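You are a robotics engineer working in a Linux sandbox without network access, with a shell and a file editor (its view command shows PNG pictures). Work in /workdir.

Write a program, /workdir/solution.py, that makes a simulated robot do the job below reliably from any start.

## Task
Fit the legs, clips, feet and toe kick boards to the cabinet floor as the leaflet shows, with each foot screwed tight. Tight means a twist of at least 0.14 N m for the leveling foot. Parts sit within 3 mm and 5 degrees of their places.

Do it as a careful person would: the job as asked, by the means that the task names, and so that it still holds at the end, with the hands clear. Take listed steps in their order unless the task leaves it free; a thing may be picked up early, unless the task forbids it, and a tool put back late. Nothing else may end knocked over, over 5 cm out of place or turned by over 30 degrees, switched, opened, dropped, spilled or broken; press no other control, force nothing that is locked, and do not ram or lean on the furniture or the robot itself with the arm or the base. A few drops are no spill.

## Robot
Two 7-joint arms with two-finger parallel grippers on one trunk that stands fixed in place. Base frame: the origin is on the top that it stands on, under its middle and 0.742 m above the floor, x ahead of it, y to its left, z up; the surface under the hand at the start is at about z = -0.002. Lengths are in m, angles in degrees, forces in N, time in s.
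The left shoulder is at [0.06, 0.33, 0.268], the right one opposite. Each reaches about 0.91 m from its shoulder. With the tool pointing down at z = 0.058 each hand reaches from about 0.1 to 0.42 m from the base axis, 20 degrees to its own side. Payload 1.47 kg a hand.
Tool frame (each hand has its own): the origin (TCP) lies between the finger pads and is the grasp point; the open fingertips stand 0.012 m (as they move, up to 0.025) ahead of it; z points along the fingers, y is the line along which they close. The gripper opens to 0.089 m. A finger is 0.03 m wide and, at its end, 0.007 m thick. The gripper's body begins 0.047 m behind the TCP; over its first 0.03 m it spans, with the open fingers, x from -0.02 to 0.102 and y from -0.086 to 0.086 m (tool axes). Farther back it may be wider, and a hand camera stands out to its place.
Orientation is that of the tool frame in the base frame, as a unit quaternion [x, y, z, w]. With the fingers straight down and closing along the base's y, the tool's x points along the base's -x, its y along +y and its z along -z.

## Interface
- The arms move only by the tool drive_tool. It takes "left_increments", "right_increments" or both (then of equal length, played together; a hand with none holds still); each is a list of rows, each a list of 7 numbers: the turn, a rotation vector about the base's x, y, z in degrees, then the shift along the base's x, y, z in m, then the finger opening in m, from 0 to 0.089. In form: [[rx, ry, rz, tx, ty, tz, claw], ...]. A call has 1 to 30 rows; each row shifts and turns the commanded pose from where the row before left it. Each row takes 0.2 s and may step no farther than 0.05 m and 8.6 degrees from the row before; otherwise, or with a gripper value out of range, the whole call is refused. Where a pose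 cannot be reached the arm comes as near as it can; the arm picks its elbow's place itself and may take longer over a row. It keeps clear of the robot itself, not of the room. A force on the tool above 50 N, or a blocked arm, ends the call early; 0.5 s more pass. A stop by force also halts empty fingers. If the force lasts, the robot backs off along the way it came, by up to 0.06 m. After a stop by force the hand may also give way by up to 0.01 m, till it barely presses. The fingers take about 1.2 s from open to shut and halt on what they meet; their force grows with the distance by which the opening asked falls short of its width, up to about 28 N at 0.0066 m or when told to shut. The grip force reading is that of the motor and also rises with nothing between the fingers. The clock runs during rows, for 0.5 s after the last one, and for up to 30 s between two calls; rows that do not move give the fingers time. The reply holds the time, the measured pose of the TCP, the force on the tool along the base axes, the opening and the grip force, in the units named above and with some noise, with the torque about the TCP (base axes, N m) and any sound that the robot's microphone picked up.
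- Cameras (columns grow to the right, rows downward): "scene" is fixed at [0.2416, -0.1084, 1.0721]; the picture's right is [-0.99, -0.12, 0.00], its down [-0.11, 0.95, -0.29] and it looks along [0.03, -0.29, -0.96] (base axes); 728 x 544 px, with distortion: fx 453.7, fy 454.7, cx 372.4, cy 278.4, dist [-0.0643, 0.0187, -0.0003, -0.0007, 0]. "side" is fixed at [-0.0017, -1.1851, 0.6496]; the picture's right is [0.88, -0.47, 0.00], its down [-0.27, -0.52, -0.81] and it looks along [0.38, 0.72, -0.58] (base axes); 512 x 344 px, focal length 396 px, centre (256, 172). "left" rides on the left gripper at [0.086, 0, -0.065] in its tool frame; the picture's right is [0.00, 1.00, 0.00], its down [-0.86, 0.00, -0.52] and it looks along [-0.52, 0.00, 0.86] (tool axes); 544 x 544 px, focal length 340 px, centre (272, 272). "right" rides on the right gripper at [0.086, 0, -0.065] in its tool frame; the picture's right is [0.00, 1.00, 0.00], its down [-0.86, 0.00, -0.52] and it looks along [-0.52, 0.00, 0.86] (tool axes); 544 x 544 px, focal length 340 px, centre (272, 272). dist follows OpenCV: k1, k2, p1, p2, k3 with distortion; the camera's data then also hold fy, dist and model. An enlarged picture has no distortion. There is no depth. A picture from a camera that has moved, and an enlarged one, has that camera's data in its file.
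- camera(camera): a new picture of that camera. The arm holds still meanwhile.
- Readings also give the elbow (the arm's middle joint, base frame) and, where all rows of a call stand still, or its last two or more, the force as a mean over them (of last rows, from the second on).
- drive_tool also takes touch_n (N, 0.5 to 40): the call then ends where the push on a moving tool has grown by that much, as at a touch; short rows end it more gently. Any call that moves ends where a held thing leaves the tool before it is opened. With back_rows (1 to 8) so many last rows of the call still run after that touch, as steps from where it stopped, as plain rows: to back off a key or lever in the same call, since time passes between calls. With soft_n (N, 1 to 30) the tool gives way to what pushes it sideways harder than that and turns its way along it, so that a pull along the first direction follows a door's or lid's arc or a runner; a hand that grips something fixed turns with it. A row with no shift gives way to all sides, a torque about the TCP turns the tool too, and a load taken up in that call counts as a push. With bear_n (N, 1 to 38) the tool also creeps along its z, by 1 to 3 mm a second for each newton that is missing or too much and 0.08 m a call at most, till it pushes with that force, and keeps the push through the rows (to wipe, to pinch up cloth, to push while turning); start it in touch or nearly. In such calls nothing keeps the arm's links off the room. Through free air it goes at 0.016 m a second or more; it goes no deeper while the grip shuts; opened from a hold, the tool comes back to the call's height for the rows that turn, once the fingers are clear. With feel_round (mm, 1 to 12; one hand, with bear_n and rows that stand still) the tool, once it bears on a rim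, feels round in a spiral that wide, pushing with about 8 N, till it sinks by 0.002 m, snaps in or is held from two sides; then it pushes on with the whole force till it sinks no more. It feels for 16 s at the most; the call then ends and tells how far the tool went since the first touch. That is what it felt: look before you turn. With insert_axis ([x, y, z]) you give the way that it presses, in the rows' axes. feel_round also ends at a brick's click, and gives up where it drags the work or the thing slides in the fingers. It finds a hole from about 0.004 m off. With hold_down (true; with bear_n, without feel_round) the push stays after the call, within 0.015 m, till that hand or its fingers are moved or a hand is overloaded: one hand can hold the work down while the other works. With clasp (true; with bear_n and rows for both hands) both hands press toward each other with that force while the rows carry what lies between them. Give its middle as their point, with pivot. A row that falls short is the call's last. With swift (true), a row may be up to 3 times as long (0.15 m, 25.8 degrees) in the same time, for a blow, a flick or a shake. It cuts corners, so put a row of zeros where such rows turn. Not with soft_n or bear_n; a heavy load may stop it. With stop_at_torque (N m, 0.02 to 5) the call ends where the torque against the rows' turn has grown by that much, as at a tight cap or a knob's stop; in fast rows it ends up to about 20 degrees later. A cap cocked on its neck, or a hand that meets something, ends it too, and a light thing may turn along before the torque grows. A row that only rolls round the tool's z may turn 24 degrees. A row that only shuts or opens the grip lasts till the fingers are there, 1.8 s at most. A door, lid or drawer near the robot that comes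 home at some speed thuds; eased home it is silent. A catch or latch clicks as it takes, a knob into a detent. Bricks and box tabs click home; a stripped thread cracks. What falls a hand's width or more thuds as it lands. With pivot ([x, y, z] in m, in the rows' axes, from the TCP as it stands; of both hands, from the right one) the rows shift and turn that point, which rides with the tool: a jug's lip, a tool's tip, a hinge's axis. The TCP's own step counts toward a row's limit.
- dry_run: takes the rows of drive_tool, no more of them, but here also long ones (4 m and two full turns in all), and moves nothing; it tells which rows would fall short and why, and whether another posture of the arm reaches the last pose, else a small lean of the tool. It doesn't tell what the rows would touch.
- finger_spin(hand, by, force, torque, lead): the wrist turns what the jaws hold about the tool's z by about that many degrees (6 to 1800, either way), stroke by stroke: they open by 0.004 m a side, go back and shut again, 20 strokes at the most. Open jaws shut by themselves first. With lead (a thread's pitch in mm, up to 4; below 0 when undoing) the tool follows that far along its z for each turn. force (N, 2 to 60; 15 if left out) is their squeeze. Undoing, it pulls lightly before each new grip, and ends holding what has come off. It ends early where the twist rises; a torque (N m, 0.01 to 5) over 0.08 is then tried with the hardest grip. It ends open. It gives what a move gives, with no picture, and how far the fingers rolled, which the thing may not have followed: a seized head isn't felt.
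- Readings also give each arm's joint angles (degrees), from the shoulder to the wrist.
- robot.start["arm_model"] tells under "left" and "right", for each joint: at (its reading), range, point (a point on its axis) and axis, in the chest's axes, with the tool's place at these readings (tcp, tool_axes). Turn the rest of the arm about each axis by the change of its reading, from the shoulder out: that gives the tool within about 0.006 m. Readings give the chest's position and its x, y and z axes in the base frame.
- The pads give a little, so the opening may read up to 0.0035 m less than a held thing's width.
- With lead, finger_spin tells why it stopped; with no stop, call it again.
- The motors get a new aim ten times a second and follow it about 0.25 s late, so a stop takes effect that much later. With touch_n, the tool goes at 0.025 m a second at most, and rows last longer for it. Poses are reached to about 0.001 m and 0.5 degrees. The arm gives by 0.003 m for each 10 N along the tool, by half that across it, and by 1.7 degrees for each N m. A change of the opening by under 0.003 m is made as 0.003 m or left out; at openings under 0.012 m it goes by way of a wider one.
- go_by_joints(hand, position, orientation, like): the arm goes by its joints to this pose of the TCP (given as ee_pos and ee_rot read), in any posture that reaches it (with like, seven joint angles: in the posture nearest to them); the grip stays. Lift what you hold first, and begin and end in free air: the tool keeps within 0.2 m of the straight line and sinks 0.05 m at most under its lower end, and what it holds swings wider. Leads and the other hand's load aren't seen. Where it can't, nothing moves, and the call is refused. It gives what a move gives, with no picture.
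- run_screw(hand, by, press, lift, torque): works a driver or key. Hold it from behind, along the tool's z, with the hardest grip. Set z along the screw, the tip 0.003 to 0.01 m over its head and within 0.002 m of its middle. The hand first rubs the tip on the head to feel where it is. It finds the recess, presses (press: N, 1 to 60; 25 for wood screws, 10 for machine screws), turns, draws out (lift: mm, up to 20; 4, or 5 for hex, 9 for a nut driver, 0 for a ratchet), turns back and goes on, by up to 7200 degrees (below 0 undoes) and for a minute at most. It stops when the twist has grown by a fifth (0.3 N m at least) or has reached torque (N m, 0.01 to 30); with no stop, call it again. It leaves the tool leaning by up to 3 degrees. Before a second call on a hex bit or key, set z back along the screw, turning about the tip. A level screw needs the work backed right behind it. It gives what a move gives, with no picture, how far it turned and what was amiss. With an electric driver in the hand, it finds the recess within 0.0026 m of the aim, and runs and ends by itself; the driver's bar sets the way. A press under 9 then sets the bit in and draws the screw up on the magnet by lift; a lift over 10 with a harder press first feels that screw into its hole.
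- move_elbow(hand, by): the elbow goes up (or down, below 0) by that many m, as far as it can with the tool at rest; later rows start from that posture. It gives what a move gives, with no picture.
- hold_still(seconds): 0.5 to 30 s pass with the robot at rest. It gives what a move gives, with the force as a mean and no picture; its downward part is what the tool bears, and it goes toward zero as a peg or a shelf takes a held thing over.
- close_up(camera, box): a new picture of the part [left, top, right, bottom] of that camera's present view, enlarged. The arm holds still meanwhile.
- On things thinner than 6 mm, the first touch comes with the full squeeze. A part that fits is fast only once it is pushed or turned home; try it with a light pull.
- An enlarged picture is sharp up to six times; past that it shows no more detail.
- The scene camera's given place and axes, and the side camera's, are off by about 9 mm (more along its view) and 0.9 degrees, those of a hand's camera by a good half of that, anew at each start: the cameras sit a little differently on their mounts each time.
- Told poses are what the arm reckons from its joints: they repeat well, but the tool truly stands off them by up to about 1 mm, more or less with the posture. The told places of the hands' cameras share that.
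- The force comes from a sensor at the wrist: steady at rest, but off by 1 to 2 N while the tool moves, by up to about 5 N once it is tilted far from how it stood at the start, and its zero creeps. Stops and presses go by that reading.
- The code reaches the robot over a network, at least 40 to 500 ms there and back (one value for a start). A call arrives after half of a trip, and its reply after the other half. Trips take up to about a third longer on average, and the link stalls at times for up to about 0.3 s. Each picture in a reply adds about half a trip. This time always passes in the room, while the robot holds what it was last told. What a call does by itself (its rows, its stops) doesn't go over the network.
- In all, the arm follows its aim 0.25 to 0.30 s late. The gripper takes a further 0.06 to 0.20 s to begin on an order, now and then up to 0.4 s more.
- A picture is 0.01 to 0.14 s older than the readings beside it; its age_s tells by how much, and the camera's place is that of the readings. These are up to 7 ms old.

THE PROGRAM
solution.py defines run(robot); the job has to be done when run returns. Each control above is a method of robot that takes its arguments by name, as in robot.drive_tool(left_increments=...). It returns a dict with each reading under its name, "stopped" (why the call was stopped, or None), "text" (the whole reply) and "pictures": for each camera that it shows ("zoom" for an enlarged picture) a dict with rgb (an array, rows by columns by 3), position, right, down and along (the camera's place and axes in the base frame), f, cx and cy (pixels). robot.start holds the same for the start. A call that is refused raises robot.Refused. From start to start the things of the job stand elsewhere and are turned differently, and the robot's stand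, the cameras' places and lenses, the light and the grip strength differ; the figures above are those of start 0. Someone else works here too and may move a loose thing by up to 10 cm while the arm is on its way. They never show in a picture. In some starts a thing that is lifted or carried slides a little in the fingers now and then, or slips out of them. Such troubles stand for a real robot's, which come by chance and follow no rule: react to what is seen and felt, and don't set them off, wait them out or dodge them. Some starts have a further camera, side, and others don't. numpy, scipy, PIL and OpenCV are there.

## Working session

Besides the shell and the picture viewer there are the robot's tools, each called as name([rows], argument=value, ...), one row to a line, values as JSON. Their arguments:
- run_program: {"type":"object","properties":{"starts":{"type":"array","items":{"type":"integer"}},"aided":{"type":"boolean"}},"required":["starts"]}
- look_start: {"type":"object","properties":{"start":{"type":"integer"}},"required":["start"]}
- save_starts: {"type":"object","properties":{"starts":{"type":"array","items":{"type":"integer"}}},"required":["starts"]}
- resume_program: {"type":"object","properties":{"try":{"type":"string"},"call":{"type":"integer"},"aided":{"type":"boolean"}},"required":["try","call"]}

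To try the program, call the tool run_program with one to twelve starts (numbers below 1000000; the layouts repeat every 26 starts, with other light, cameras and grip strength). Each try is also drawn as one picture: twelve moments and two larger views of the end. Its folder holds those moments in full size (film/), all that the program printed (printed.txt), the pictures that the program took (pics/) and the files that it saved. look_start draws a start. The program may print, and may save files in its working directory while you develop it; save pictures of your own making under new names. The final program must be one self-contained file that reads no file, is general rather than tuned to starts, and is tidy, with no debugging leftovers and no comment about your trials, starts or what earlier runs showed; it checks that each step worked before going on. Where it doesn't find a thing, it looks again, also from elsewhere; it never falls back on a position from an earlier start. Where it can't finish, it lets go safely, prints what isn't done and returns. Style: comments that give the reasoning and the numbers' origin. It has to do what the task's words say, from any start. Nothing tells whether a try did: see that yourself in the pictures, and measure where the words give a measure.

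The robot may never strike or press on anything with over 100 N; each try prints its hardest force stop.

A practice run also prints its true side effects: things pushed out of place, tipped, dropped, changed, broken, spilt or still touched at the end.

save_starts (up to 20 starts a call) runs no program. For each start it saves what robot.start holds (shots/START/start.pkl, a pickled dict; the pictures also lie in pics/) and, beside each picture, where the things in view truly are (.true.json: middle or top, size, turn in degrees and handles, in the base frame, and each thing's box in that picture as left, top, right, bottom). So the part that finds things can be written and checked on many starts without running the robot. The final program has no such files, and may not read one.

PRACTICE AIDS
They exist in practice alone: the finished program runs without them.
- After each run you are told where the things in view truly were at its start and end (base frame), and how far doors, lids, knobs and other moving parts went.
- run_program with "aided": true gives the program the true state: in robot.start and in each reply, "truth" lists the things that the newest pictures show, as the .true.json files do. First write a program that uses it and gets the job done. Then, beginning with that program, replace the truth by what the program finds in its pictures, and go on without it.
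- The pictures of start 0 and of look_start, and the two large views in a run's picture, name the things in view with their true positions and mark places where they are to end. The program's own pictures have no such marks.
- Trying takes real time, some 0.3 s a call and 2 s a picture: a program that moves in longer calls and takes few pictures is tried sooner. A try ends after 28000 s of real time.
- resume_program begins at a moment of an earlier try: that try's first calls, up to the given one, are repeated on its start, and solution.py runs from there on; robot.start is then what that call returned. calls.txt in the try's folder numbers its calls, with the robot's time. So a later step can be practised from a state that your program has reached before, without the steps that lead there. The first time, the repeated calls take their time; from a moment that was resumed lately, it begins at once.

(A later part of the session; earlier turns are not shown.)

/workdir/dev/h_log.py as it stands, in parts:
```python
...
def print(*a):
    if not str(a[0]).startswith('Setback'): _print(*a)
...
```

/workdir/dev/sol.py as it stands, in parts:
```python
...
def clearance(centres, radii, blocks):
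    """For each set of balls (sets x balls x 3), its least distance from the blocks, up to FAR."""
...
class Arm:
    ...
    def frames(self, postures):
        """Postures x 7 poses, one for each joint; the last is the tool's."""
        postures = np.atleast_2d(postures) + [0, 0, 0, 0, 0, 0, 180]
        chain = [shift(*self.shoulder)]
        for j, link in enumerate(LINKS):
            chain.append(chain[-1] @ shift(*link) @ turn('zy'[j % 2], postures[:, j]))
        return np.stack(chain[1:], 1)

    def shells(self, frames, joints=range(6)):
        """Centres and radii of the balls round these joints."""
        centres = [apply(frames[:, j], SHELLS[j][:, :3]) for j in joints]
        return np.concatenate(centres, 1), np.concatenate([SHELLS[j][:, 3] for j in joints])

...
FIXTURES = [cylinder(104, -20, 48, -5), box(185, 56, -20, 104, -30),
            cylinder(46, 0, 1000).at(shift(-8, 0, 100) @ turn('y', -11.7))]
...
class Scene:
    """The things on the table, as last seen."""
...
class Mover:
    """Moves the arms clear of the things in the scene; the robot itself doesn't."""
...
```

View /workdir/v/a.jpg

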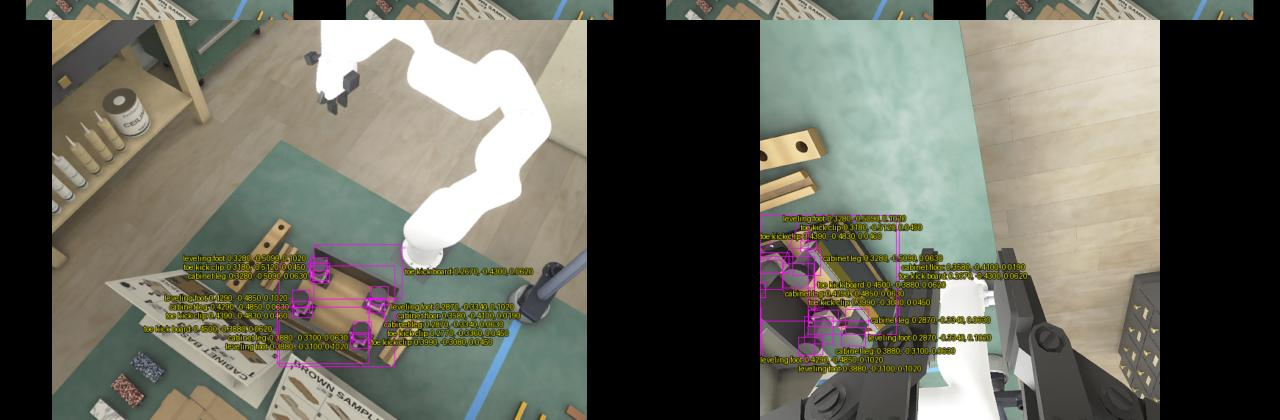

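```bash
cd /workdir && grep -A62 -m1 "== move_aside" runs/022_start3/log.txt | grep -v "was refused" | cut -c1-190 | sed 's/    r / /; s/STOP stopped in/S/; s/(right hand).*//; s/go_by_joints it found no way there; nothing moved//' | grep -v "confirm" | head -42; grep -B2 -A5 REFUSED runs/022_start8/log.txt | cut -c1-190 | sed 's/go_by_joints it found no way there; nothing moved//'
```

```text
  98  144.8 == move_aside right clip[160.3 -302.3 -2.6|4.7 t0.0] g119 [210.0 119.7 -2.6|90.0 t0.0]
  99  176.4 d1(0.0 0.0 0.0 0.0)  [358.1 -209.3 179.4|89.4 t0.3] F 0.1 0.0 0.0 T0.00 w31.5 
 100  179.0 go  [199.9 -299.4 168.8|-175.3 t35.0] F -0.8 0.5 -1.4 T0.06 w31.5 
 103  185.8 d24(-0.3 1.0 0.4 -119.8) to5 [200.7 -299.6 49.1|-175.7 t35.1] F -1.0 0.7 -1.3 T0.08 w31.5 
 105  188.0 d6(-0.0 0.9 0.9 -20.5) to5 [201.1 -298.8 27.9|-175.7 t35.1] F -1.1 0.4 -1.2 T0.06 w31.5 
 106  189.5 d1(0.0 0.0 0.0 0.0)  [201.1 -298.8 27.8|-175.7 t35.1] F -1.2 0.5 -1.3 T0.06 w15.6 
 107  191.7 d8(0.0 0.0 0.0 140.0)  [200.7 -297.9 168.9|-175.7 t35.1] F -1.3 0.6 -1.6 T0.07 w15.6 
 108  191.7 REFUSED  from 54.5 -41.1 -43.2 154.6 -13.6 92.7 -153.4 to 66.6 1.8 -23.1 112.7 -9.8 95.7 6.7 w 15.6
 109  196.2 go  [441.0 -141.6 330.9|36.0 t7.5] F -0.1 -0.3 -0.2 T-0.01 w15.6 
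 110  199.9 go  [455.1 193.5 395.9|-90.1 t15.5] F 0.3 -0.1 0.5 T0.02 w15.6 
 111  199.9 REFUSED  from 65.7 30.7 -18.5 53.0 4.1 82.9 141.9 to 78.7 44.6 -2.9 70.7 -6.0 98.8 166.8 w 15.6
 112  201.6 go  [289.1 200.8 279.7|-92.6 t12.6] F 0.0 -0.3 0.2 T0.02 w15.6 
 113  201.6 REFUSED  from 75.4 33.3 -10.3 61.5 -0.6 96.6 158.6 to 78.7 44.6 -2.9 70.7 -6.0 98.8 166.8 w 15.6
 114  203.1 go  [293.7 157.9 159.5|-93.9 t29.8] F 0.0 -1.0 -0.4 T0.02 w15.6 
 115  203.1 REFUSED  from 74.3 41.8 -6.9 68.4 -8.3 97.0 161.9 to 78.7 44.6 -2.9 70.7 -6.0 98.8 166.8 w 15.6
 116  204.5 go  [270.5 138.1 135.0|-92.9 t35.4] F 0.0 -1.1 -0.6 T0.01 w15.6 
 117  204.5 REFUSED  from 73.9 44.2 -5.9 69.0 -5.5 101.0 162.2 to 78.7 44.6 -2.9 70.7 -6.0 98.8 166.8 w 15.6
 118  204.5 REFUSED  from 73.9 44.2 -5.9 69.0 -5.5 101.0 162.2 to 76.5 46.1 -3.9 69.2 -4.6 107.0 162.0 w 15.6
 118  204.5 !! SETBACK the right arm has no clear way
 119  206.6 d4(0.0 0.0 0.0 43.8)  [270.1 137.8 179.0|-92.9 t35.4] F -0.2 -0.9 -1.0 T0.00 w15.6 
 119  206.6 == set_down right [210.0 119.7 -2.6|90.0 t0.0]
 120  206.6 REFUSED  from 74.0 42.5 -6.2 64.7 -5.7 107.0 161.4 to 78.7 44.6 -2.9 70.7 -6.0 98.8 166.8 w 15.6
 121  208.1 go  [307.5 137.4 205.7|-94.4 t34.7] F 0.3 -1.3 -0.5 T0.00 w15.6 
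 122  208.1 REFUSED  from 77.4 40.2 -11.4 65.3 -11.5 104.2 158.7 to 78.7 44.6 -2.9 70.7 -6.0 98.8 166.8 w 15.6
 123  209.5 go  [325.4 119.3 235.3|-93.8 t33.0] F 0.1 -1.4 -0.2 T0.02 w15.6 
 124  209.5 REFUSED  from 71.0 37.4 -6.6 64.0 -12.3 107.6 156.5 to 78.7 44.6 -2.9 70.7 -6.0 98.8 166.8 w 15.6
 125  211.7 go  [258.4 148.6 152.7|-88.8 t35.0] F 0.0 -1.0 -0.5 T0.02 w15.6 
 126  211.7 REFUSED  from 75.5 42.8 -3.7 68.5 -9.5 101.7 161.4 to 78.7 44.6 -2.9 70.7 -6.0 98.8 166.8 w 15.6
 127  214.0 go  [272.9 153.6 200.3|-88.5 t31.6] F 0.1 -0.4 -0.6 T0.01 w15.6 
 128  214.0 REFUSED  from 74.1 40.3 -4.0 64.2 -9.2 104.9 158.7 to 78.7 44.6 -2.9 70.7 -6.0 98.8 166.8 w 15.6
 129  215.5 go  [302.2 146.1 241.6|-97.4 t25.7] F 0.0 -0.9 -0.7 T0.01 w15.6 
 130  215.5 REFUSED  from 70.0 36.5 -5.6 62.6 -4.8 105.4 161.7 to 78.7 44.6 -2.9 70.7 -6.0 98.8 166.8 w 15.6
 130  215.5 !! SETBACK the right arm has no clear way
 130  215.5 == set_down right [210.0 119.7 -2.6|90.0 t0.0]
 131  215.5 REFUSED  from 70.0 36.5 -5.6 62.6 -4.8 105.4 161.7 to 78.7 44.6 -2.9 70.7 -6.0 98.8 166.8 w 15.6
 132  217.2 go  [256.1 155.0 194.1|-90.9 t31.7] F -0.3 -0.8 -0.8 T0.04 w15.6 
 133  217.2 REFUSED  from 74.1 40.9 -3.7 64.0 -6.0 105.7 161.9 to 78.7 44.6 -2.9 70.7 -6.0 98.8 166.8 w 15.6
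 134  217.2 REFUSED  from 74.1 40.9 -3.7 64.0 -6.0 105.7 161.9 to 75.8 40.9 -2.0 71.5 -6.8 103.9 162.0 w 15.6
 135  219.1 go  [292.0 110.2 153.0|-93.2 t41.3] F 0.1 -1.8 -0.5 T-0.02 w15.6 
 136  219.1 REFUSED  from 70.2 44.1 -1.7 67.9 -12.6 107.0 161.7 to 78.7 44.6 -2.9 70.7 -6.0 98.8 166.8 w 15.6
 137  219.1 REFUSED  from 70.2 44.1 -1.7 67.9 -12.6 107.0 161.7 to 76.7 44.3 -1.7 71.9 -8.1 106.4 159.4 w 15.6
 138  221.7 go  [270.5 117.1 197.2|-92.3 t40.6] F 0.0 -1.5 -0.5 T0.02 w15.6 
 238  507.7    r d1(0.0 0.0 0.0 0.0)  [464.1 -837.2 26.0|130.6 t0.0] F 0.0 0.5 -0.2 T-0.01 w40.0 
 239  510.3    r d8(0.0 0.0 0.0 140.0)  [464.1 -837.1 166.3|130.6 t0.0] F 0.5 0.2 -0.3 T-0.01 w40.0 
 240  510.3 REFUSED  from -18.2 53.1 -58.1 69.6 43.7 79.3 157.1 to -25.3 -56.0 20.4 159.9 17.4 75.0 148.6 w 40.0
 240  510.3 !! SETBACK go_by_joints was refused: it found no way there; nothing moved
 241  513.5    r go  [407.8 -460.6 301.4|179.9 t31.7] F 0.7 0.4 -1.3 T0.07 w40.0 
 242  515.4    r go  [284.9 -332.6 208.1|-166.9 t0.0] F -0.1 -0.2 0.0 T0.00 w40.0 
 244  516.8   hold m0.76 slid 1.9 step 0.0 -0.3 -1.8 -0.1 true-est -0.2 -0.8 -1.1 tilt 0
 244  516.8   confirm cabinet floor True m0.56 step 0.1 -0.1 -0.0 -0.0 0.0 -0.1 true-est 0.5 0.2 -0.8 tilt 0
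```

```bash
cd /workdir && grep " l go" runs/022_start3/log.txt | tail -1; cat > /tmp/b.py <<'E'
import sys; sys.path.insert(0,'dev')
from t_plan import *
S=Scene(); S.unseen=[]; M=Mover(Rb,S); R,L=M.arms
for q in [78.7,44.6,-2.9,70.7,-6,98.8,166.8],[75.8,40.9,-2,71.5,-6.8,103.9,162],[76.5,46.1,-3.9,69.2,-4.6,107,162],[74.1,40.9,-3.7,64,-6,105.7,161.9],[75.5,42.8,-3.7,68.5,-9.5,101.7,161.4]:
    F=R.frames(q); c,r=R.shells(F); d,s=L.shells(L.frames(L.parked)); g=norm(c[0][:,None]-d[0],axis=2)-r[:,None]-s; i,j=np.unravel_index(g.argmin(),g.shape)
    print(F[0,6,:3,3].round(),g.min().round(),c[0,i].round(),d[0,j].round(),clearance(c[:,6:],r[6:],FIXTURES), (norm(c[0,:,:2],axis=1)-r).min().round(), c[0,(norm(c[0,:,:2],axis=1)-r).argmin()].round())
E
python3 /tmp/b.py; rm -f v/a.jpg; ls runs/022_start3/film | head -30 | tr '\n' ' '
```

```text
  77  111.4    l go  [25.6 700.7 361.4|95.2 t0.3] F -0.4 -0.4 0.1 T0.01 w88.8 
[209. 160. 119.] 35.0 [173. 244. 361.] [ 65. 275. 418.] [60.] 93.0 [136.  19. 471.]
[226. 136. 155.] 48.0 [194. 231. 394.] [ 65. 275. 418.] [60.] 104.0 [148.   3. 492.]
[221. 124. 126.] 63.0 [201. 243. 355.] [ 65. 275. 418.] [60.] 105.0 [121. -91. 434.]
[256. 155. 194.] 70.0 [221. 230. 440.] [ 66. 263. 454.] [60.] 115.0 [159.  -7. 506.]
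[258. 148. 152.] 61.0 [209. 235. 392.] [ 65. 275. 418.] [60.] 110.0 [154.   6. 487.]
00_0s.png 01_21s.png 02_34s.png 03_53s.png 04_72s.png 05_91s.png 06_102s.png 07_123s.png 08_176s.png 09_207s.png 10_229s.png 11_269s.png 
```

```bash
cd /workdir && wc -l src/* && ls runs | tail -20
```

```text
   27 src/00_head.py
  111 src/10_geometry.py
  156 src/20_arm.py
  201 src/30_parts.py
  294 src/40_vision.py
  151 src/45_scene.py
  211 src/50_motion.py
  140 src/60_looking.py
  209 src/70_grips.py
  248 src/80_fitting.py
   95 src/90_job.py
 1843 total
013_start7
013_start8
014_start13
015_start13
016_start13
017_start0
018_start0
018_start13
018_start7
018_start8
019_start13
020_start13
021_start0
021_start3
021_start5
021_start8
022_start0
022_start3
022_start5
022_start8
```

```bash
cd /workdir && cat src/00_head.py src/10_geometry.py src/20_arm.py src/30_parts.py
```

```text
"""Fits legs, clips, feet and toe kick boards to the cabinet floor.

Lengths are in mm and angles in degrees; only the calls to the robot are in metres.
A pose is a 4 x 4 matrix.
"""
import contextlib
import functools
import itertools
from collections import namedtuple
from operator import itemgetter

import cv2
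import numpy as np
from numpy.linalg import det, inv, norm
from scipy.ndimage import distance_transform_edt
from scipy.sparse.csgraph import dijkstra
from scipy.spatial.transform import Rotation

first = itemgetter(0)


class Setback(Exception):
    """A step did not work; the message says what was seen or felt."""


class Refusal(Setback):
    """A move could not be made, and no harm was done."""
# ---------------------------------------------------------------- geometry

def shift(x=0.0, y=0.0, z=0.0):
    pose = np.eye(4)
    pose[:3, 3] = x, y, z
    return pose


def turn(axis, degrees):
    """A turn about 'x', 'y' or 'z'; an array of angles gives a stack of poses."""
    angle = np.radians(degrees)
    i, j = {'x': (1, 2), 'y': (2, 0), 'z': (0, 1)}[axis]
    pose = np.zeros(np.shape(angle) + (4, 4)) + np.eye(4)
    pose[..., i, i] = pose[..., j, j] = np.cos(angle)
    pose[..., j, i] = np.sin(angle)
    pose[..., i, j] = -np.sin(angle)
    return pose


def down(yaw, lean=0.0):
    """The tool pointing down with its camera toward `yaw`, then leant about its closing axis."""
    return turn('z', yaw) @ turn('x', 180) @ turn('y', lean)


def apply(pose, points):
    return points @ np.swapaxes(pose[..., :3, :3], -1, -2) + pose[..., None, :3, 3]


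def moved(pose, step):
    """The pose after a step: a shift, then a rotation vector about its origin, in base axes."""
    after = pose.copy()
    after[:3, 3] += step[:3]
    after[:3, :3] = Rotation.from_rotvec(step[3:], degrees=True).as_matrix() @ pose[:3, :3]
    return after


def step_to(start, end):
    """The step that `moved` needs to get from one pose to another."""
    rotation = Rotation.from_matrix(end[:3, :3] @ start[:3, :3].T)
    return np.concatenate([end[:3, 3] - start[:3, 3], rotation.as_rotvec(degrees=True)])


def apart(a, b):
    return norm(a[:3, 3] - b[:3, 3])


def heading(pose):
    return np.degrees(np.arctan2(pose[1, 0], pose[0, 0]))


def unit(vectors):
    return vectors / (norm(vectors, axis=-1, keepdims=True) + 1e-9)


class Block(namedtuple('Block', 'pose half round')):
    """A box with these half sizes or, if round, the cylinder along z that fills it."""

    def at(self, pose):
        return Block(pose @ self.pose, self.half, self.round)

    def local(self, points):
        return (points - self.pose[:3, 3]) @ self.pose[:3, :3]

    def distance(self, points):
        """Signed distance of the points from the surface."""
        local = self.local(points)
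        out = np.abs(local) - self.half
        if self.round:
            out[..., 1] = norm(local[..., :2], axis=-1) - self.half[0]
            out = out[..., 1:]
        return norm(np.maximum(out, 0), axis=-1) + np.minimum(out.max(-1), 0)

    def hides(self, points, eye, swell):
        """Which points the block, grown by `swell`, hides from the eye."""
        start = self.local(points)
        ray = self.local(eye) - start + 1e-9
        half = np.maximum(self.half + swell, 0.01)
        enter = (-np.sign(ray) * half - start) / ray
        leave = (np.sign(ray) * half - start) / ray
        if self.round:
            square = (ray[:, :2] ** 2).sum(1)
            nearest = -(start * ray)[:, :2].sum(1) / square
            inside = nearest ** 2 - ((start[:, :2] ** 2).sum(1) - half[0] ** 2) / square
            chord = np.sqrt(np.maximum(inside, 0))
            enter[:, 0], leave[:, 0] = nearest - chord, nearest + chord
        return np.maximum(enter.max(1), 0) < np.minimum(leave.min(1), 1)


def box(length, width, low, high, x=0.0, y=0.0):
    return Block(shift(x, y, (low + high) / 2), np.array([length, width, high - low]) / 2, False)


def cylinder(diameter, low, high, x=0.0, y=0.0):
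    return box(diameter, diameter, low, high, x, y)._replace(round=True)


FAR = 60.0  # A clearance above this makes no difference to any choice.


def clearance(centres, radii, blocks):
    """For each set of balls (sets x balls x 3), its least distance from the blocks, up to FAR."""
    least = np.full(centres.shape[:2], FAR)
    low = centres.min(0) - radii[:, None] - FAR
    high = centres.max(0) + radii[:, None] + FAR
    for block in blocks:
        middle, span = block.pose[:3, 3], np.abs(block.pose[:3, :3]) @ block.half
        near = ((low < middle + span) & (high > middle - span)).all(1)
        if near.any():
            gaps = block.distance(centres[:, near]) - radii[near]
            least[:, near] = np.minimum(least[:, near], gaps)
    return least.min(1)
# ---------------------------------------------------------------- the robot's build

# From each joint to the next, the last to the TCP; the joints turn about z and y by turns.
# These and the ranges (less a few degrees) are those of robot.start["arm_model"]. Joint 6 stays
# above zero, though: at -12 the wrist is singular, and the robot carries nothing through there.
LINKS = np.array([[0, 0, 0], [0, 0, 0], [0, 0, 293], [52.5, 0, 0], [-77.5, 0, 342.5],
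                  [0, 0, 0], [-76, 0, 247]])
LOWEST = np.array([-172, -112, -172, 0, -172, 2, -172])
HIGHEST = np.array([172, 114, 172, 180, 172, 174, 172])
WIDEST = 89.0


def rod(start, end, radius):
    """Balls (x, y, z, radius) that fill a rod with round ends."""
    count = int(norm(np.subtract(end, start)) / radius + 1.99)
    return np.c_[np.linspace(start, end, count), np.full(count, radius)]


# The shell round each joint's frame, sized from pictures of the arms.
SHELLS = [np.vstack(rods) for rods in (
    [rod((0, 0, -230), (0, 0, 0), 51)],
    [rod((0, 35, 0), (0, 70, 0), 48), rod((0, 70, 37), (0, 70, 110), 48),
     rod((0, 35, 140), (0, 0, 160), 48)],
    [rod((0, 0, -95), (0, 0, -55), 46), rod((26, 0, -27), (52, 0, 0), 46)],
    [rod((0, -70, 0), (-77, -68, 60), 45), rod((-77, -33, 75), (-77, 0, 90), 44),
     rod((-77, 0, 125), (-77, 0, 190), 44)],
    [rod((0, -35, -140), (0, -70, -110), 32), rod((0, -72, -85), (0, -75, -30), 32),
     rod((0, -60, 0), (0, 20, 0), 43)],
    [rod((-38, 0, 0), (-76, 0, -10), 41), rod((-76, 0, 20), (-76, 0, 110), 41)])]


def fingertip(opening):
    """How far the fingertips stand ahead of the TCP: they swing on 54.7 mm links."""
    return np.sqrt(54.7 ** 2 - (opening / 2 - 9.5) ** 2) - 30


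def hand_balls(opening):
    """The gripper as balls in the tool frame, sized from the task's text and from pictures."""
    half, tip = opening / 2, fingertip(opening)
    swing = np.arcsin((half - 9.5) / 54.7) + np.radians(22)
    knuckle = np.array([0, np.sin(swing), np.cos(swing)])
    finger = [rod((-11.5, half + 3.5, tip - 3.5), (11.5, half + 3.5, tip - 3.5), 4)]
    finger += [rod((-9, half + 6.5, tip - back), (9, half + 6.5, tip - back), 7)
               for back in (14, 24, 34)]
    finger += [rod((-6, half + 11, tip - 48), (6, half + 11, tip - 48), 9),
               rod((0, half + 21, tip - 58), (0, 35, -94) + 50 * knuckle, 10),
               rod((0, 35, -94) + 38 * knuckle, (0, 35, -94) + 26 * knuckle, 10)]
    body = [rod((x, -38, -62), (x, 38, -62), 16) for x in (-9, 9)]
    body += [rod((0, -24, -85), (0, 24, -85), 30), rod((0, -20, -120), (0, 20, -120), 32),
             rod((-36, 0, -92), (-36, 0, -106), 22), rod((0, -44, -162), (0, 44, -162), 14),
             rod((39, 0, -121), (78, 0, -93), 9), [[95, 0, -81, 24]]]
    return np.vstack([np.vstack(finger), np.vstack(finger) * [1, -1, 1, 1], *body])


def ball_gap(a, a_radii, b, b_radii):
    """The least gap between two sets of balls, for each of several postures."""
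    squares = ((a ** 2).sum(2)[:, :, None] + (b ** 2).sum(2)[:, None]
               - 2 * a @ b.transpose(0, 2, 1))
    return (np.sqrt(np.abs(squares)) - a_radii[:, None] - b_radii).min((1, 2))


class Arm:
    """One arm: its kinematics, and what it was last told."""

    def __init__(self, name, side):
        self.name, self.side = name, side
        self.shoulder = np.array([60, 330 * side, 268.0])
        # Both arms are built alike, but the left one reads its roll joints the other way round.
        self.signs = np.array([-side, 1, -side, 1, -side, 1, -side])
        self.parked = np.array([95.0 * side, -20, 0, 115, 0, 85, 0])  # High up, out to its side.
        self.opening = WIDEST
        self.held = self.grip = None

    def read(self, reply):
        def reading(key):
            return np.array(reply[f'{self.name}_{key}'], float)
        self.tool = shift(*1000 * reading('ee_pos'))
        self.tool[:3, :3] = Rotation.from_quat(reading('ee_rot')).as_matrix()
        self.joints = reading('joint angles') * self.signs
        self.force, self.torque = reading('force'), reading('torque')
        self.width = 1000 * float(reading('gripper_width'))

    def frames(self, postures):
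        """Postures x 7 poses, one for each joint; the last is the tool's."""
        postures = np.atleast_2d(postures) + [0, 0, 0, 0, 0, 0, 180]
        chain = [shift(*self.shoulder)]
        for j, link in enumerate(LINKS):
            chain.append(chain[-1] @ shift(*link) @ turn('zy'[j % 2], postures[:, j]))
        return np.stack(chain[1:], 1)

    def shells(self, frames, joints=range(6)):
        """Centres and radii of the balls round these joints."""
        centres = [apply(frames[:, j], SHELLS[j][:, :3]) for j in joints]
        return np.concatenate(centres, 1), np.concatenate([SHELLS[j][:, 3] for j in joints])

    def load(self):
        """The hand and what it holds, as balls in the tool frame."""
        balls = hand_balls(self.width)
        if self.held:
            return np.vstack([balls, self.held.kind.balls(inv(self.grip.tool))])
        return balls

    def balls(self):
        """The whole arm where it stands, as balls."""
        centres, radii = self.shells(self.frames(self.joints))
        hand = hand_balls(self.width)
        return np.vstack([np.c_[centres[0], radii],
                          np.c_[apply(self.tool, hand[:, :3]), hand[:, 3]]])

    def postures(self, tool):
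        """All postures that reach a pose. With the last joint set, the rest is closed form."""
        q7 = np.arange(-168, 169, 4.0)
        wrist = tool @ turn('z', -q7 - 180) @ shift(*-LINKS[6])
        reach = wrist[:, :3, 3] - self.shoulder
        upper, lower = LINKS[2] + LINKS[3], LINKS[4]
        with np.errstate(invalid='ignore'):
            bend = np.arccos(((reach ** 2).sum(1) - upper @ upper - lower @ lower)
                             / (2 * norm(upper) * norm(lower)))
            q4 = np.degrees(bend + np.arccos(unit(upper) @ unit(lower)))
            # The line from shoulder to wrist is known in the forearm's frame and in the wrist's;
            # joints 5 and 6 have to turn the one into the other.
            a = turn('y', -q4)[:, :3, :3] @ upper + lower
            b = np.einsum('nji,nj->ni', wrist[:, :3, :3], reach)
            spread = np.arccos(a[:, 2] / np.hypot(b[:, 0], b[:, 2]))
        found = []
        for flip, over in itertools.product((1, -1), repeat=2):
            q6 = np.degrees(flip * spread - np.arctan2(b[:, 0], b[:, 2]))
            c = np.einsum('nij,nj->ni', turn('y', q6)[:, :3, :3], b)
            q5 = np.degrees(np.arctan2(a[:, 1], a[:, 0]) - np.arctan2(c[:, 1], c[:, 0]))
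            rest = wrist @ turn('y', -q6) @ turn('z', -q5) @ turn('y', -q4)
            three = np.degrees([np.arctan2(over * rest[:, 1, 2], over * rest[:, 0, 2]),
                                over * np.arccos(np.clip(rest[:, 2, 2], -1, 1)),
                                np.arctan2(over * rest[:, 2, 1], -over * rest[:, 2, 0])])
            found.append(np.stack([*three, q4, q5, q6, q7], 1))
        found = (np.vstack(found) + 180) % 360 - 180
        return found[((found > LOWEST) & (found < HIGHEST)).all(1)]

    def follow(self, posture, end):
        """The postures on a straight tool move, which drive_tool makes with the least joint
        motion; None where the arm would lose its way (stretched out, or a joint at its stop)."""
        frames = self.frames(posture)[0]
        start = frames[6]
        step = step_to(start, end)
        count = int(max(norm(step[:3]) / 15, norm(step[3:]) / 10)) + 1
        path = [posture]
        for share in [*np.arange(1, count + 1) / count, 1]:
            axes = np.array([frames[j, :3, 2 - j % 2] for j in range(7)])
            levers = (frames[6, :3, 3] - frames[:, :3, 3]) / 1000
            jacobian = np.c_[np.cross(axes, levers), axes].T
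            miss = step_to(frames[6], moved(start, share * step))
            change = np.linalg.pinv(jacobian) @ np.r_[np.degrees(miss[:3] / 1000), miss[3:]]
            path.append(path[-1] + change)
            if np.abs(change).max() > 20 or (np.clip(path[-1], LOWEST, HIGHEST) != path[-1]).any():
                return None
            frames = self.frames(path[-1])[0]
# ---------------------------------------------------------------- the things of the job

def edges_of(block, rounding=0.0, hollow=False):
    """Points on a block's edges: each with the normals of the two faces that meet there, the
    radius by which the edge is rounded, and whether it shows other than as an outline.
    Of a hollow, only the rim round its mouth is given."""
    x, y, z = np.eye(3)
    core = block.half - rounding
    rows = []
    if block.round:
        around = turn('z', np.linspace(0, 360, int(10 + block.half[0]), False))[:, :3, 0]
        for out, up in itertools.product(around, (z,) if hollow else (z, -z)):
            rows.append([*(out + up) * core, *(-out if hollow else out), *up, rounding, 1])
        if not hollow:
            for a, b, height in itertools.product((x, -x), (y, -y), (-0.6, -0.2, 0.2, 0.6)):
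                rows.append([*z * core * height, *a, *b, block.half[0], 0])
    else:
        for a, b in itertools.combinations((x, -x, y, -y, -z, z), 2):
            along = np.cross(a, b) * core
            if along.any() and (b is z or not hollow):
                count = int(1.7 * norm(along) ** 0.5)
                for share in (2 * np.arange(count) + 1) / count - 1:
                    rows.append([*(a + b) * core + 0.93 * share * along,
                                 *(-a if hollow else a), *b, rounding, 1])
    rows = np.array(rows)
    rotation = block.pose[:3, :3].T
    return np.c_[apply(block.pose, rows[:, :3]), rows[:, 3:6] @ rotation,
                 rows[:, 6:9] @ rotation, rows[:, 9:]]


def square_ring(outer, inner, low, high):
    wall = box((outer - inner) / 2, outer, low, high, (outer + inner) / 4)
    return [wall.at(turn('z', angle)) for angle in (0, 90, 180, 270)]


class Kind:
    """The shape and looks of one kind of thing.

    marks: points on its top, by colour.  rests: the ways it can lie, as turns from upright.
    spins: how many turns about its z leave it alike.  twins: moves that leave it nearly alike.
    """

    def __init__(self, name, count, colour, blocks, edges, holes=(), marks=None, rests=(),
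                 spins=1, twins=()):
        self.name, self.count, self.colour, self.blocks = name, count, colour, blocks
        self.spins, self.twins = spins, twins
        edges = np.vstack(edges)
        # Where one block carries on another's face there is no edge to be seen.
        beside = edges[:, :3] + (edges[:, 9:10] + 0.6) * edges[:, 3:6] - 0.3 * edges[:, 6:9]
        self.edges = np.vstack([edges[self.distance(beside) > 0],
                                *[edges_of(hole, hollow=True) for hole in holes]])
        self.skin = np.vstack([edges_of(block)[:, :3] for block in blocks])
        low, high = self.skin.min(0), self.skin.max(0)
        self.middle, self.size = (low + high) / 2, (high - low).max()
        self.rests = [self.resting(rest) for rest in (np.eye(4), *rests)]
        self.layings = [self.resting(rest) for rest in (np.eye(4), *rests) if not rest[2, 3]]
        self.grain = max(3.0, self.size / 55)  # The step of the coarse search.
        # Random points, brought to the surface along the slope of the distance.
        points = np.random.default_rng(0).uniform(low - 2, high + 2, (9000, 3))
        for hole in holes:
            points = points[(hole.distance(points) > 2) | (not hole.round)]
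        points = points[np.abs(self.distance(points) - 1) < 1][:400]
        depth = self.distance(points)[:, None]
        normals = unit(self.distance(points[:, None] + 0.01 * np.eye(3)) - depth)
        self.marks = {colour: (points - depth * normals, normals)}
        for key, at in (marks or {}).items():
            self.marks[key] = np.array(at, float), np.tile([0, 0, 1], (len(at), 1))

    def distance(self, points):
        return np.min([block.distance(points) for block in self.blocks], 0)

    def resting(self, rotation):
        """Its pose when turned like this on a table, with its middle over the origin."""
        x, y, _ = rotation[:3, :3] @ self.middle
        return shift(-x, -y, -(self.skin @ rotation[2, :3]).min()) @ rotation

    def outline(self, pose, eye):
        """The edge points that show from the eye, and the way out across each edge."""
        eye = apply(inv(pose), eye)[0]
        centres, a, b, radii, creases = np.split(self.edges, [3, 6, 9, 10], 1)
        sight = unit(eye - centres)
        faces = sum((normal * sight).sum(1, keepdims=True) > 0 for normal in (a, b))
        across = unit(np.cross(np.cross(a, b), sight))
        across *= np.sign((across * (a + b)).sum(1, keepdims=True) + 1e-9)
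        out = np.where(faces == 1, across, unit(a + b))
        points = centres + radii * out
        hidden = self.hides(np.vstack([points + out, centres + (radii + 0.7) * (a + b) * creases]),
                            eye).reshape(2, -1).all(0)
        shows = ((faces == 1) | (faces * creases == 2))[:, 0] & ~hidden
        return apply(pose, points[shows]), across[shows] @ pose[:3, :3].T

    def tops(self, colour, pose, eye):
        """The marks that face up and show from the eye. Side faces mirror the green mat."""
        points, normals = self.marks[colour]
        points = (points + 0.5 * normals)[normals @ pose[2, :3] > 0.4]
        return apply(pose, points[~self.hides(points, apply(inv(pose), eye)[0])])

    def hides(self, points, eye):
        return np.any([block.hides(points, eye, 0.2) for block in self.blocks], 0)

    def balls(self, pose):
        return np.c_[apply(pose, self.skin[::2]), np.zeros(len(self.skin[::2]))]


# All sizes were measured in close-ups of the parts. Each kind's frame is under its middle when
# it stands upright; the clip's is under the middle of its square.
SOCKETS = [shift(x, y, 21) for x in (-90, 90) for y in (-52.3, 52.3)]
EYE = 33.0  # From the middle of a clip's square to its eye, along x.
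PIN = 16.0  # From a board's mid-plane to its pins, along y.


def make_floor():
    panel, plate, socket = box(260, 230, 0, 18), box(68, 50, -3, 0), box(42, 42, 0, 18)
    screws = [cylinder(7, 0, 1, x).at(place) for place in SOCKETS for x in (-28, 28)]
    blocks = [panel, *[block.at(place) for place in SOCKETS for block in (plate, socket)]]
    marks = {'wood': list(itertools.product((-120, -30, 30, 120), (-105, 0, 105), [18])),
             'black': [place[:3, 3] + [x, y, 9] for place in SOCKETS
                       for x in (-12, 12) for y in (-12, 12)]}
    return Kind('cabinet floor', 1, 'wood', blocks, [edges_of(block) for block in blocks], screws,
                marks, spins=2)


def make_leg():
    bar = box(30, 30, 0, 85)
    return Kind('leg', 4, 'grey', [bar], [edges_of(bar, 1.5)],
                holes=[cylinder(19.5, 84, 85), cylinder(16.5, 60, 84.6)],
                rests=[turn('y', 90)], spins=4, twins=[shift(z=85) @ turn('y', 180)])


def make_clip():
    neck, eye = box(8, 10, 0, 14, 23), cylinder(15.6, 0, 14, EYE)
    edges = [edges_of(block) for block in (box(40.2, 40.2, 0, 14), neck, eye)]
    flip = shift(z=14) @ turn('x', 180)
    holes = [hole.at(side) for side in (np.eye(4), flip)
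             for hole in (box(31.2, 31.2, 0, 14), cylinder(8.2, 0, 13.6, EYE))]
    return Kind('clip', 4, 'white', [*square_ring(40.2, 31.2, 0, 14), neck, eye], edges, holes,
                rests=[turn('y', -90), turn('x', 90), turn('x', -90)])


def make_foot():
    head, stem, tip = cylinder(43.8, 22.5, 35), cylinder(14.6, 3, 22.5), cylinder(9, 0, 3)
    # It can also lie on rim and tip, stand on its rim like a wheel, or lie on its head.
    return Kind('foot', 4, 'black', [head, stem, tip], [edges_of(head, 1), edges_of(stem, 1)],
                rests=[shift(z=5), turn('y', 51), turn('y', 90), turn('y', 180)], spins=24)


def make_board():
    plank = box(260, 12, 0, 90)
    brackets = [box(10, 14.5, 38, 42, x, 13.25) for x in (-90, 90)]
    pins = [cylinder(6, 21, 38, x, PIN) for x in (-90, 90)]
    return Kind('board', 2, 'black', [plank, *brackets, *pins],
                [edges_of(block) for block in (plank, *brackets)],
                rests=[shift(z=5), turn('x', 90)], twins=[shift(12), shift(-12), turn('z', 180)])


def make_holder():
    bar = box(44, 260, 0, 26)
    holes = [cylinder(18, 5, 26, 0, y) for y in (-108, -36, 36, 108)]
    return Kind('foot holder', 1, 'wood', [bar], [edges_of(bar)], holes, spins=2,
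                twins=[shift(y=72), shift(y=-72)])


def make_stand():
    rails = [box(150, 15, 0, 17, 0, y) for y in (-14.5, 14.5)]
    return Kind('board stand', 2, 'wood', rails, [edges_of(rail) for rail in rails], spins=2)


def make_leaflet():
    base = box(420, 193, 0, 3)
    sheet = box(420, 3, 0, 302).at(shift(y=-95, z=1) @ turn('x', -29))
    ribs = [box(4, 96 - y, 0, 1.6 * (y + 96), x, (96 + y) / 2)
            for x in (-140, 140) for y in (-50, 0, 30)]
    return Kind('leaflet', 4, 'white', [base, sheet, *ribs], [edges_of(base), edges_of(sheet)],
                twins=[turn('z', 180), shift(25), shift(-25)])


FLOOR, LEG, CLIP, FOOT, BOARD = make_floor(), make_leg(), make_clip(), make_foot(), make_board()
HOLDER, STAND, LEAFLET = make_holder(), make_stand(), make_leaflet()

# Where the leaflet puts each part, in the cabinet floor's frame and in the leaflet's order: the
# clips lie on the sockets with their eyes to the long edges, and the boards' pins drop into these.
SEATS = {LEG: SOCKETS,
         CLIP: [place @ shift(z=18) @ turn('z', 90 * np.sign(place[1, 3])) for place in SOCKETS],
         FOOT: [place @ shift(z=65) for place in SOCKETS],
         BOARD: [turn('z', side) @ shift(0, -52.3 - EYE - PIN, 18) for side in (0, 180)]}
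# How far above its seat each part meets the mouth of socket, leg or eye.
ENTRY = {LEG: 18, CLIP: 67, FOOT: 20, BOARD: 14}


class Thing:
    def __init__(self, kind, pose):
        self.kind, self.pose = kind, pose
        self.seat = None  # Once it is set in: its place in the cabinet floor's frame.
        self.home = False  # Whether it was felt to be right down, or tight.
        self.tries = []  # The arms and grips that were used on it, so that others get a turn.

    def blocks(self):
        return [block.at(self.pose) for block in self.kind.blocks]

    def middle(self):
        return apply(self.pose, self.kind.middle)[0]
```

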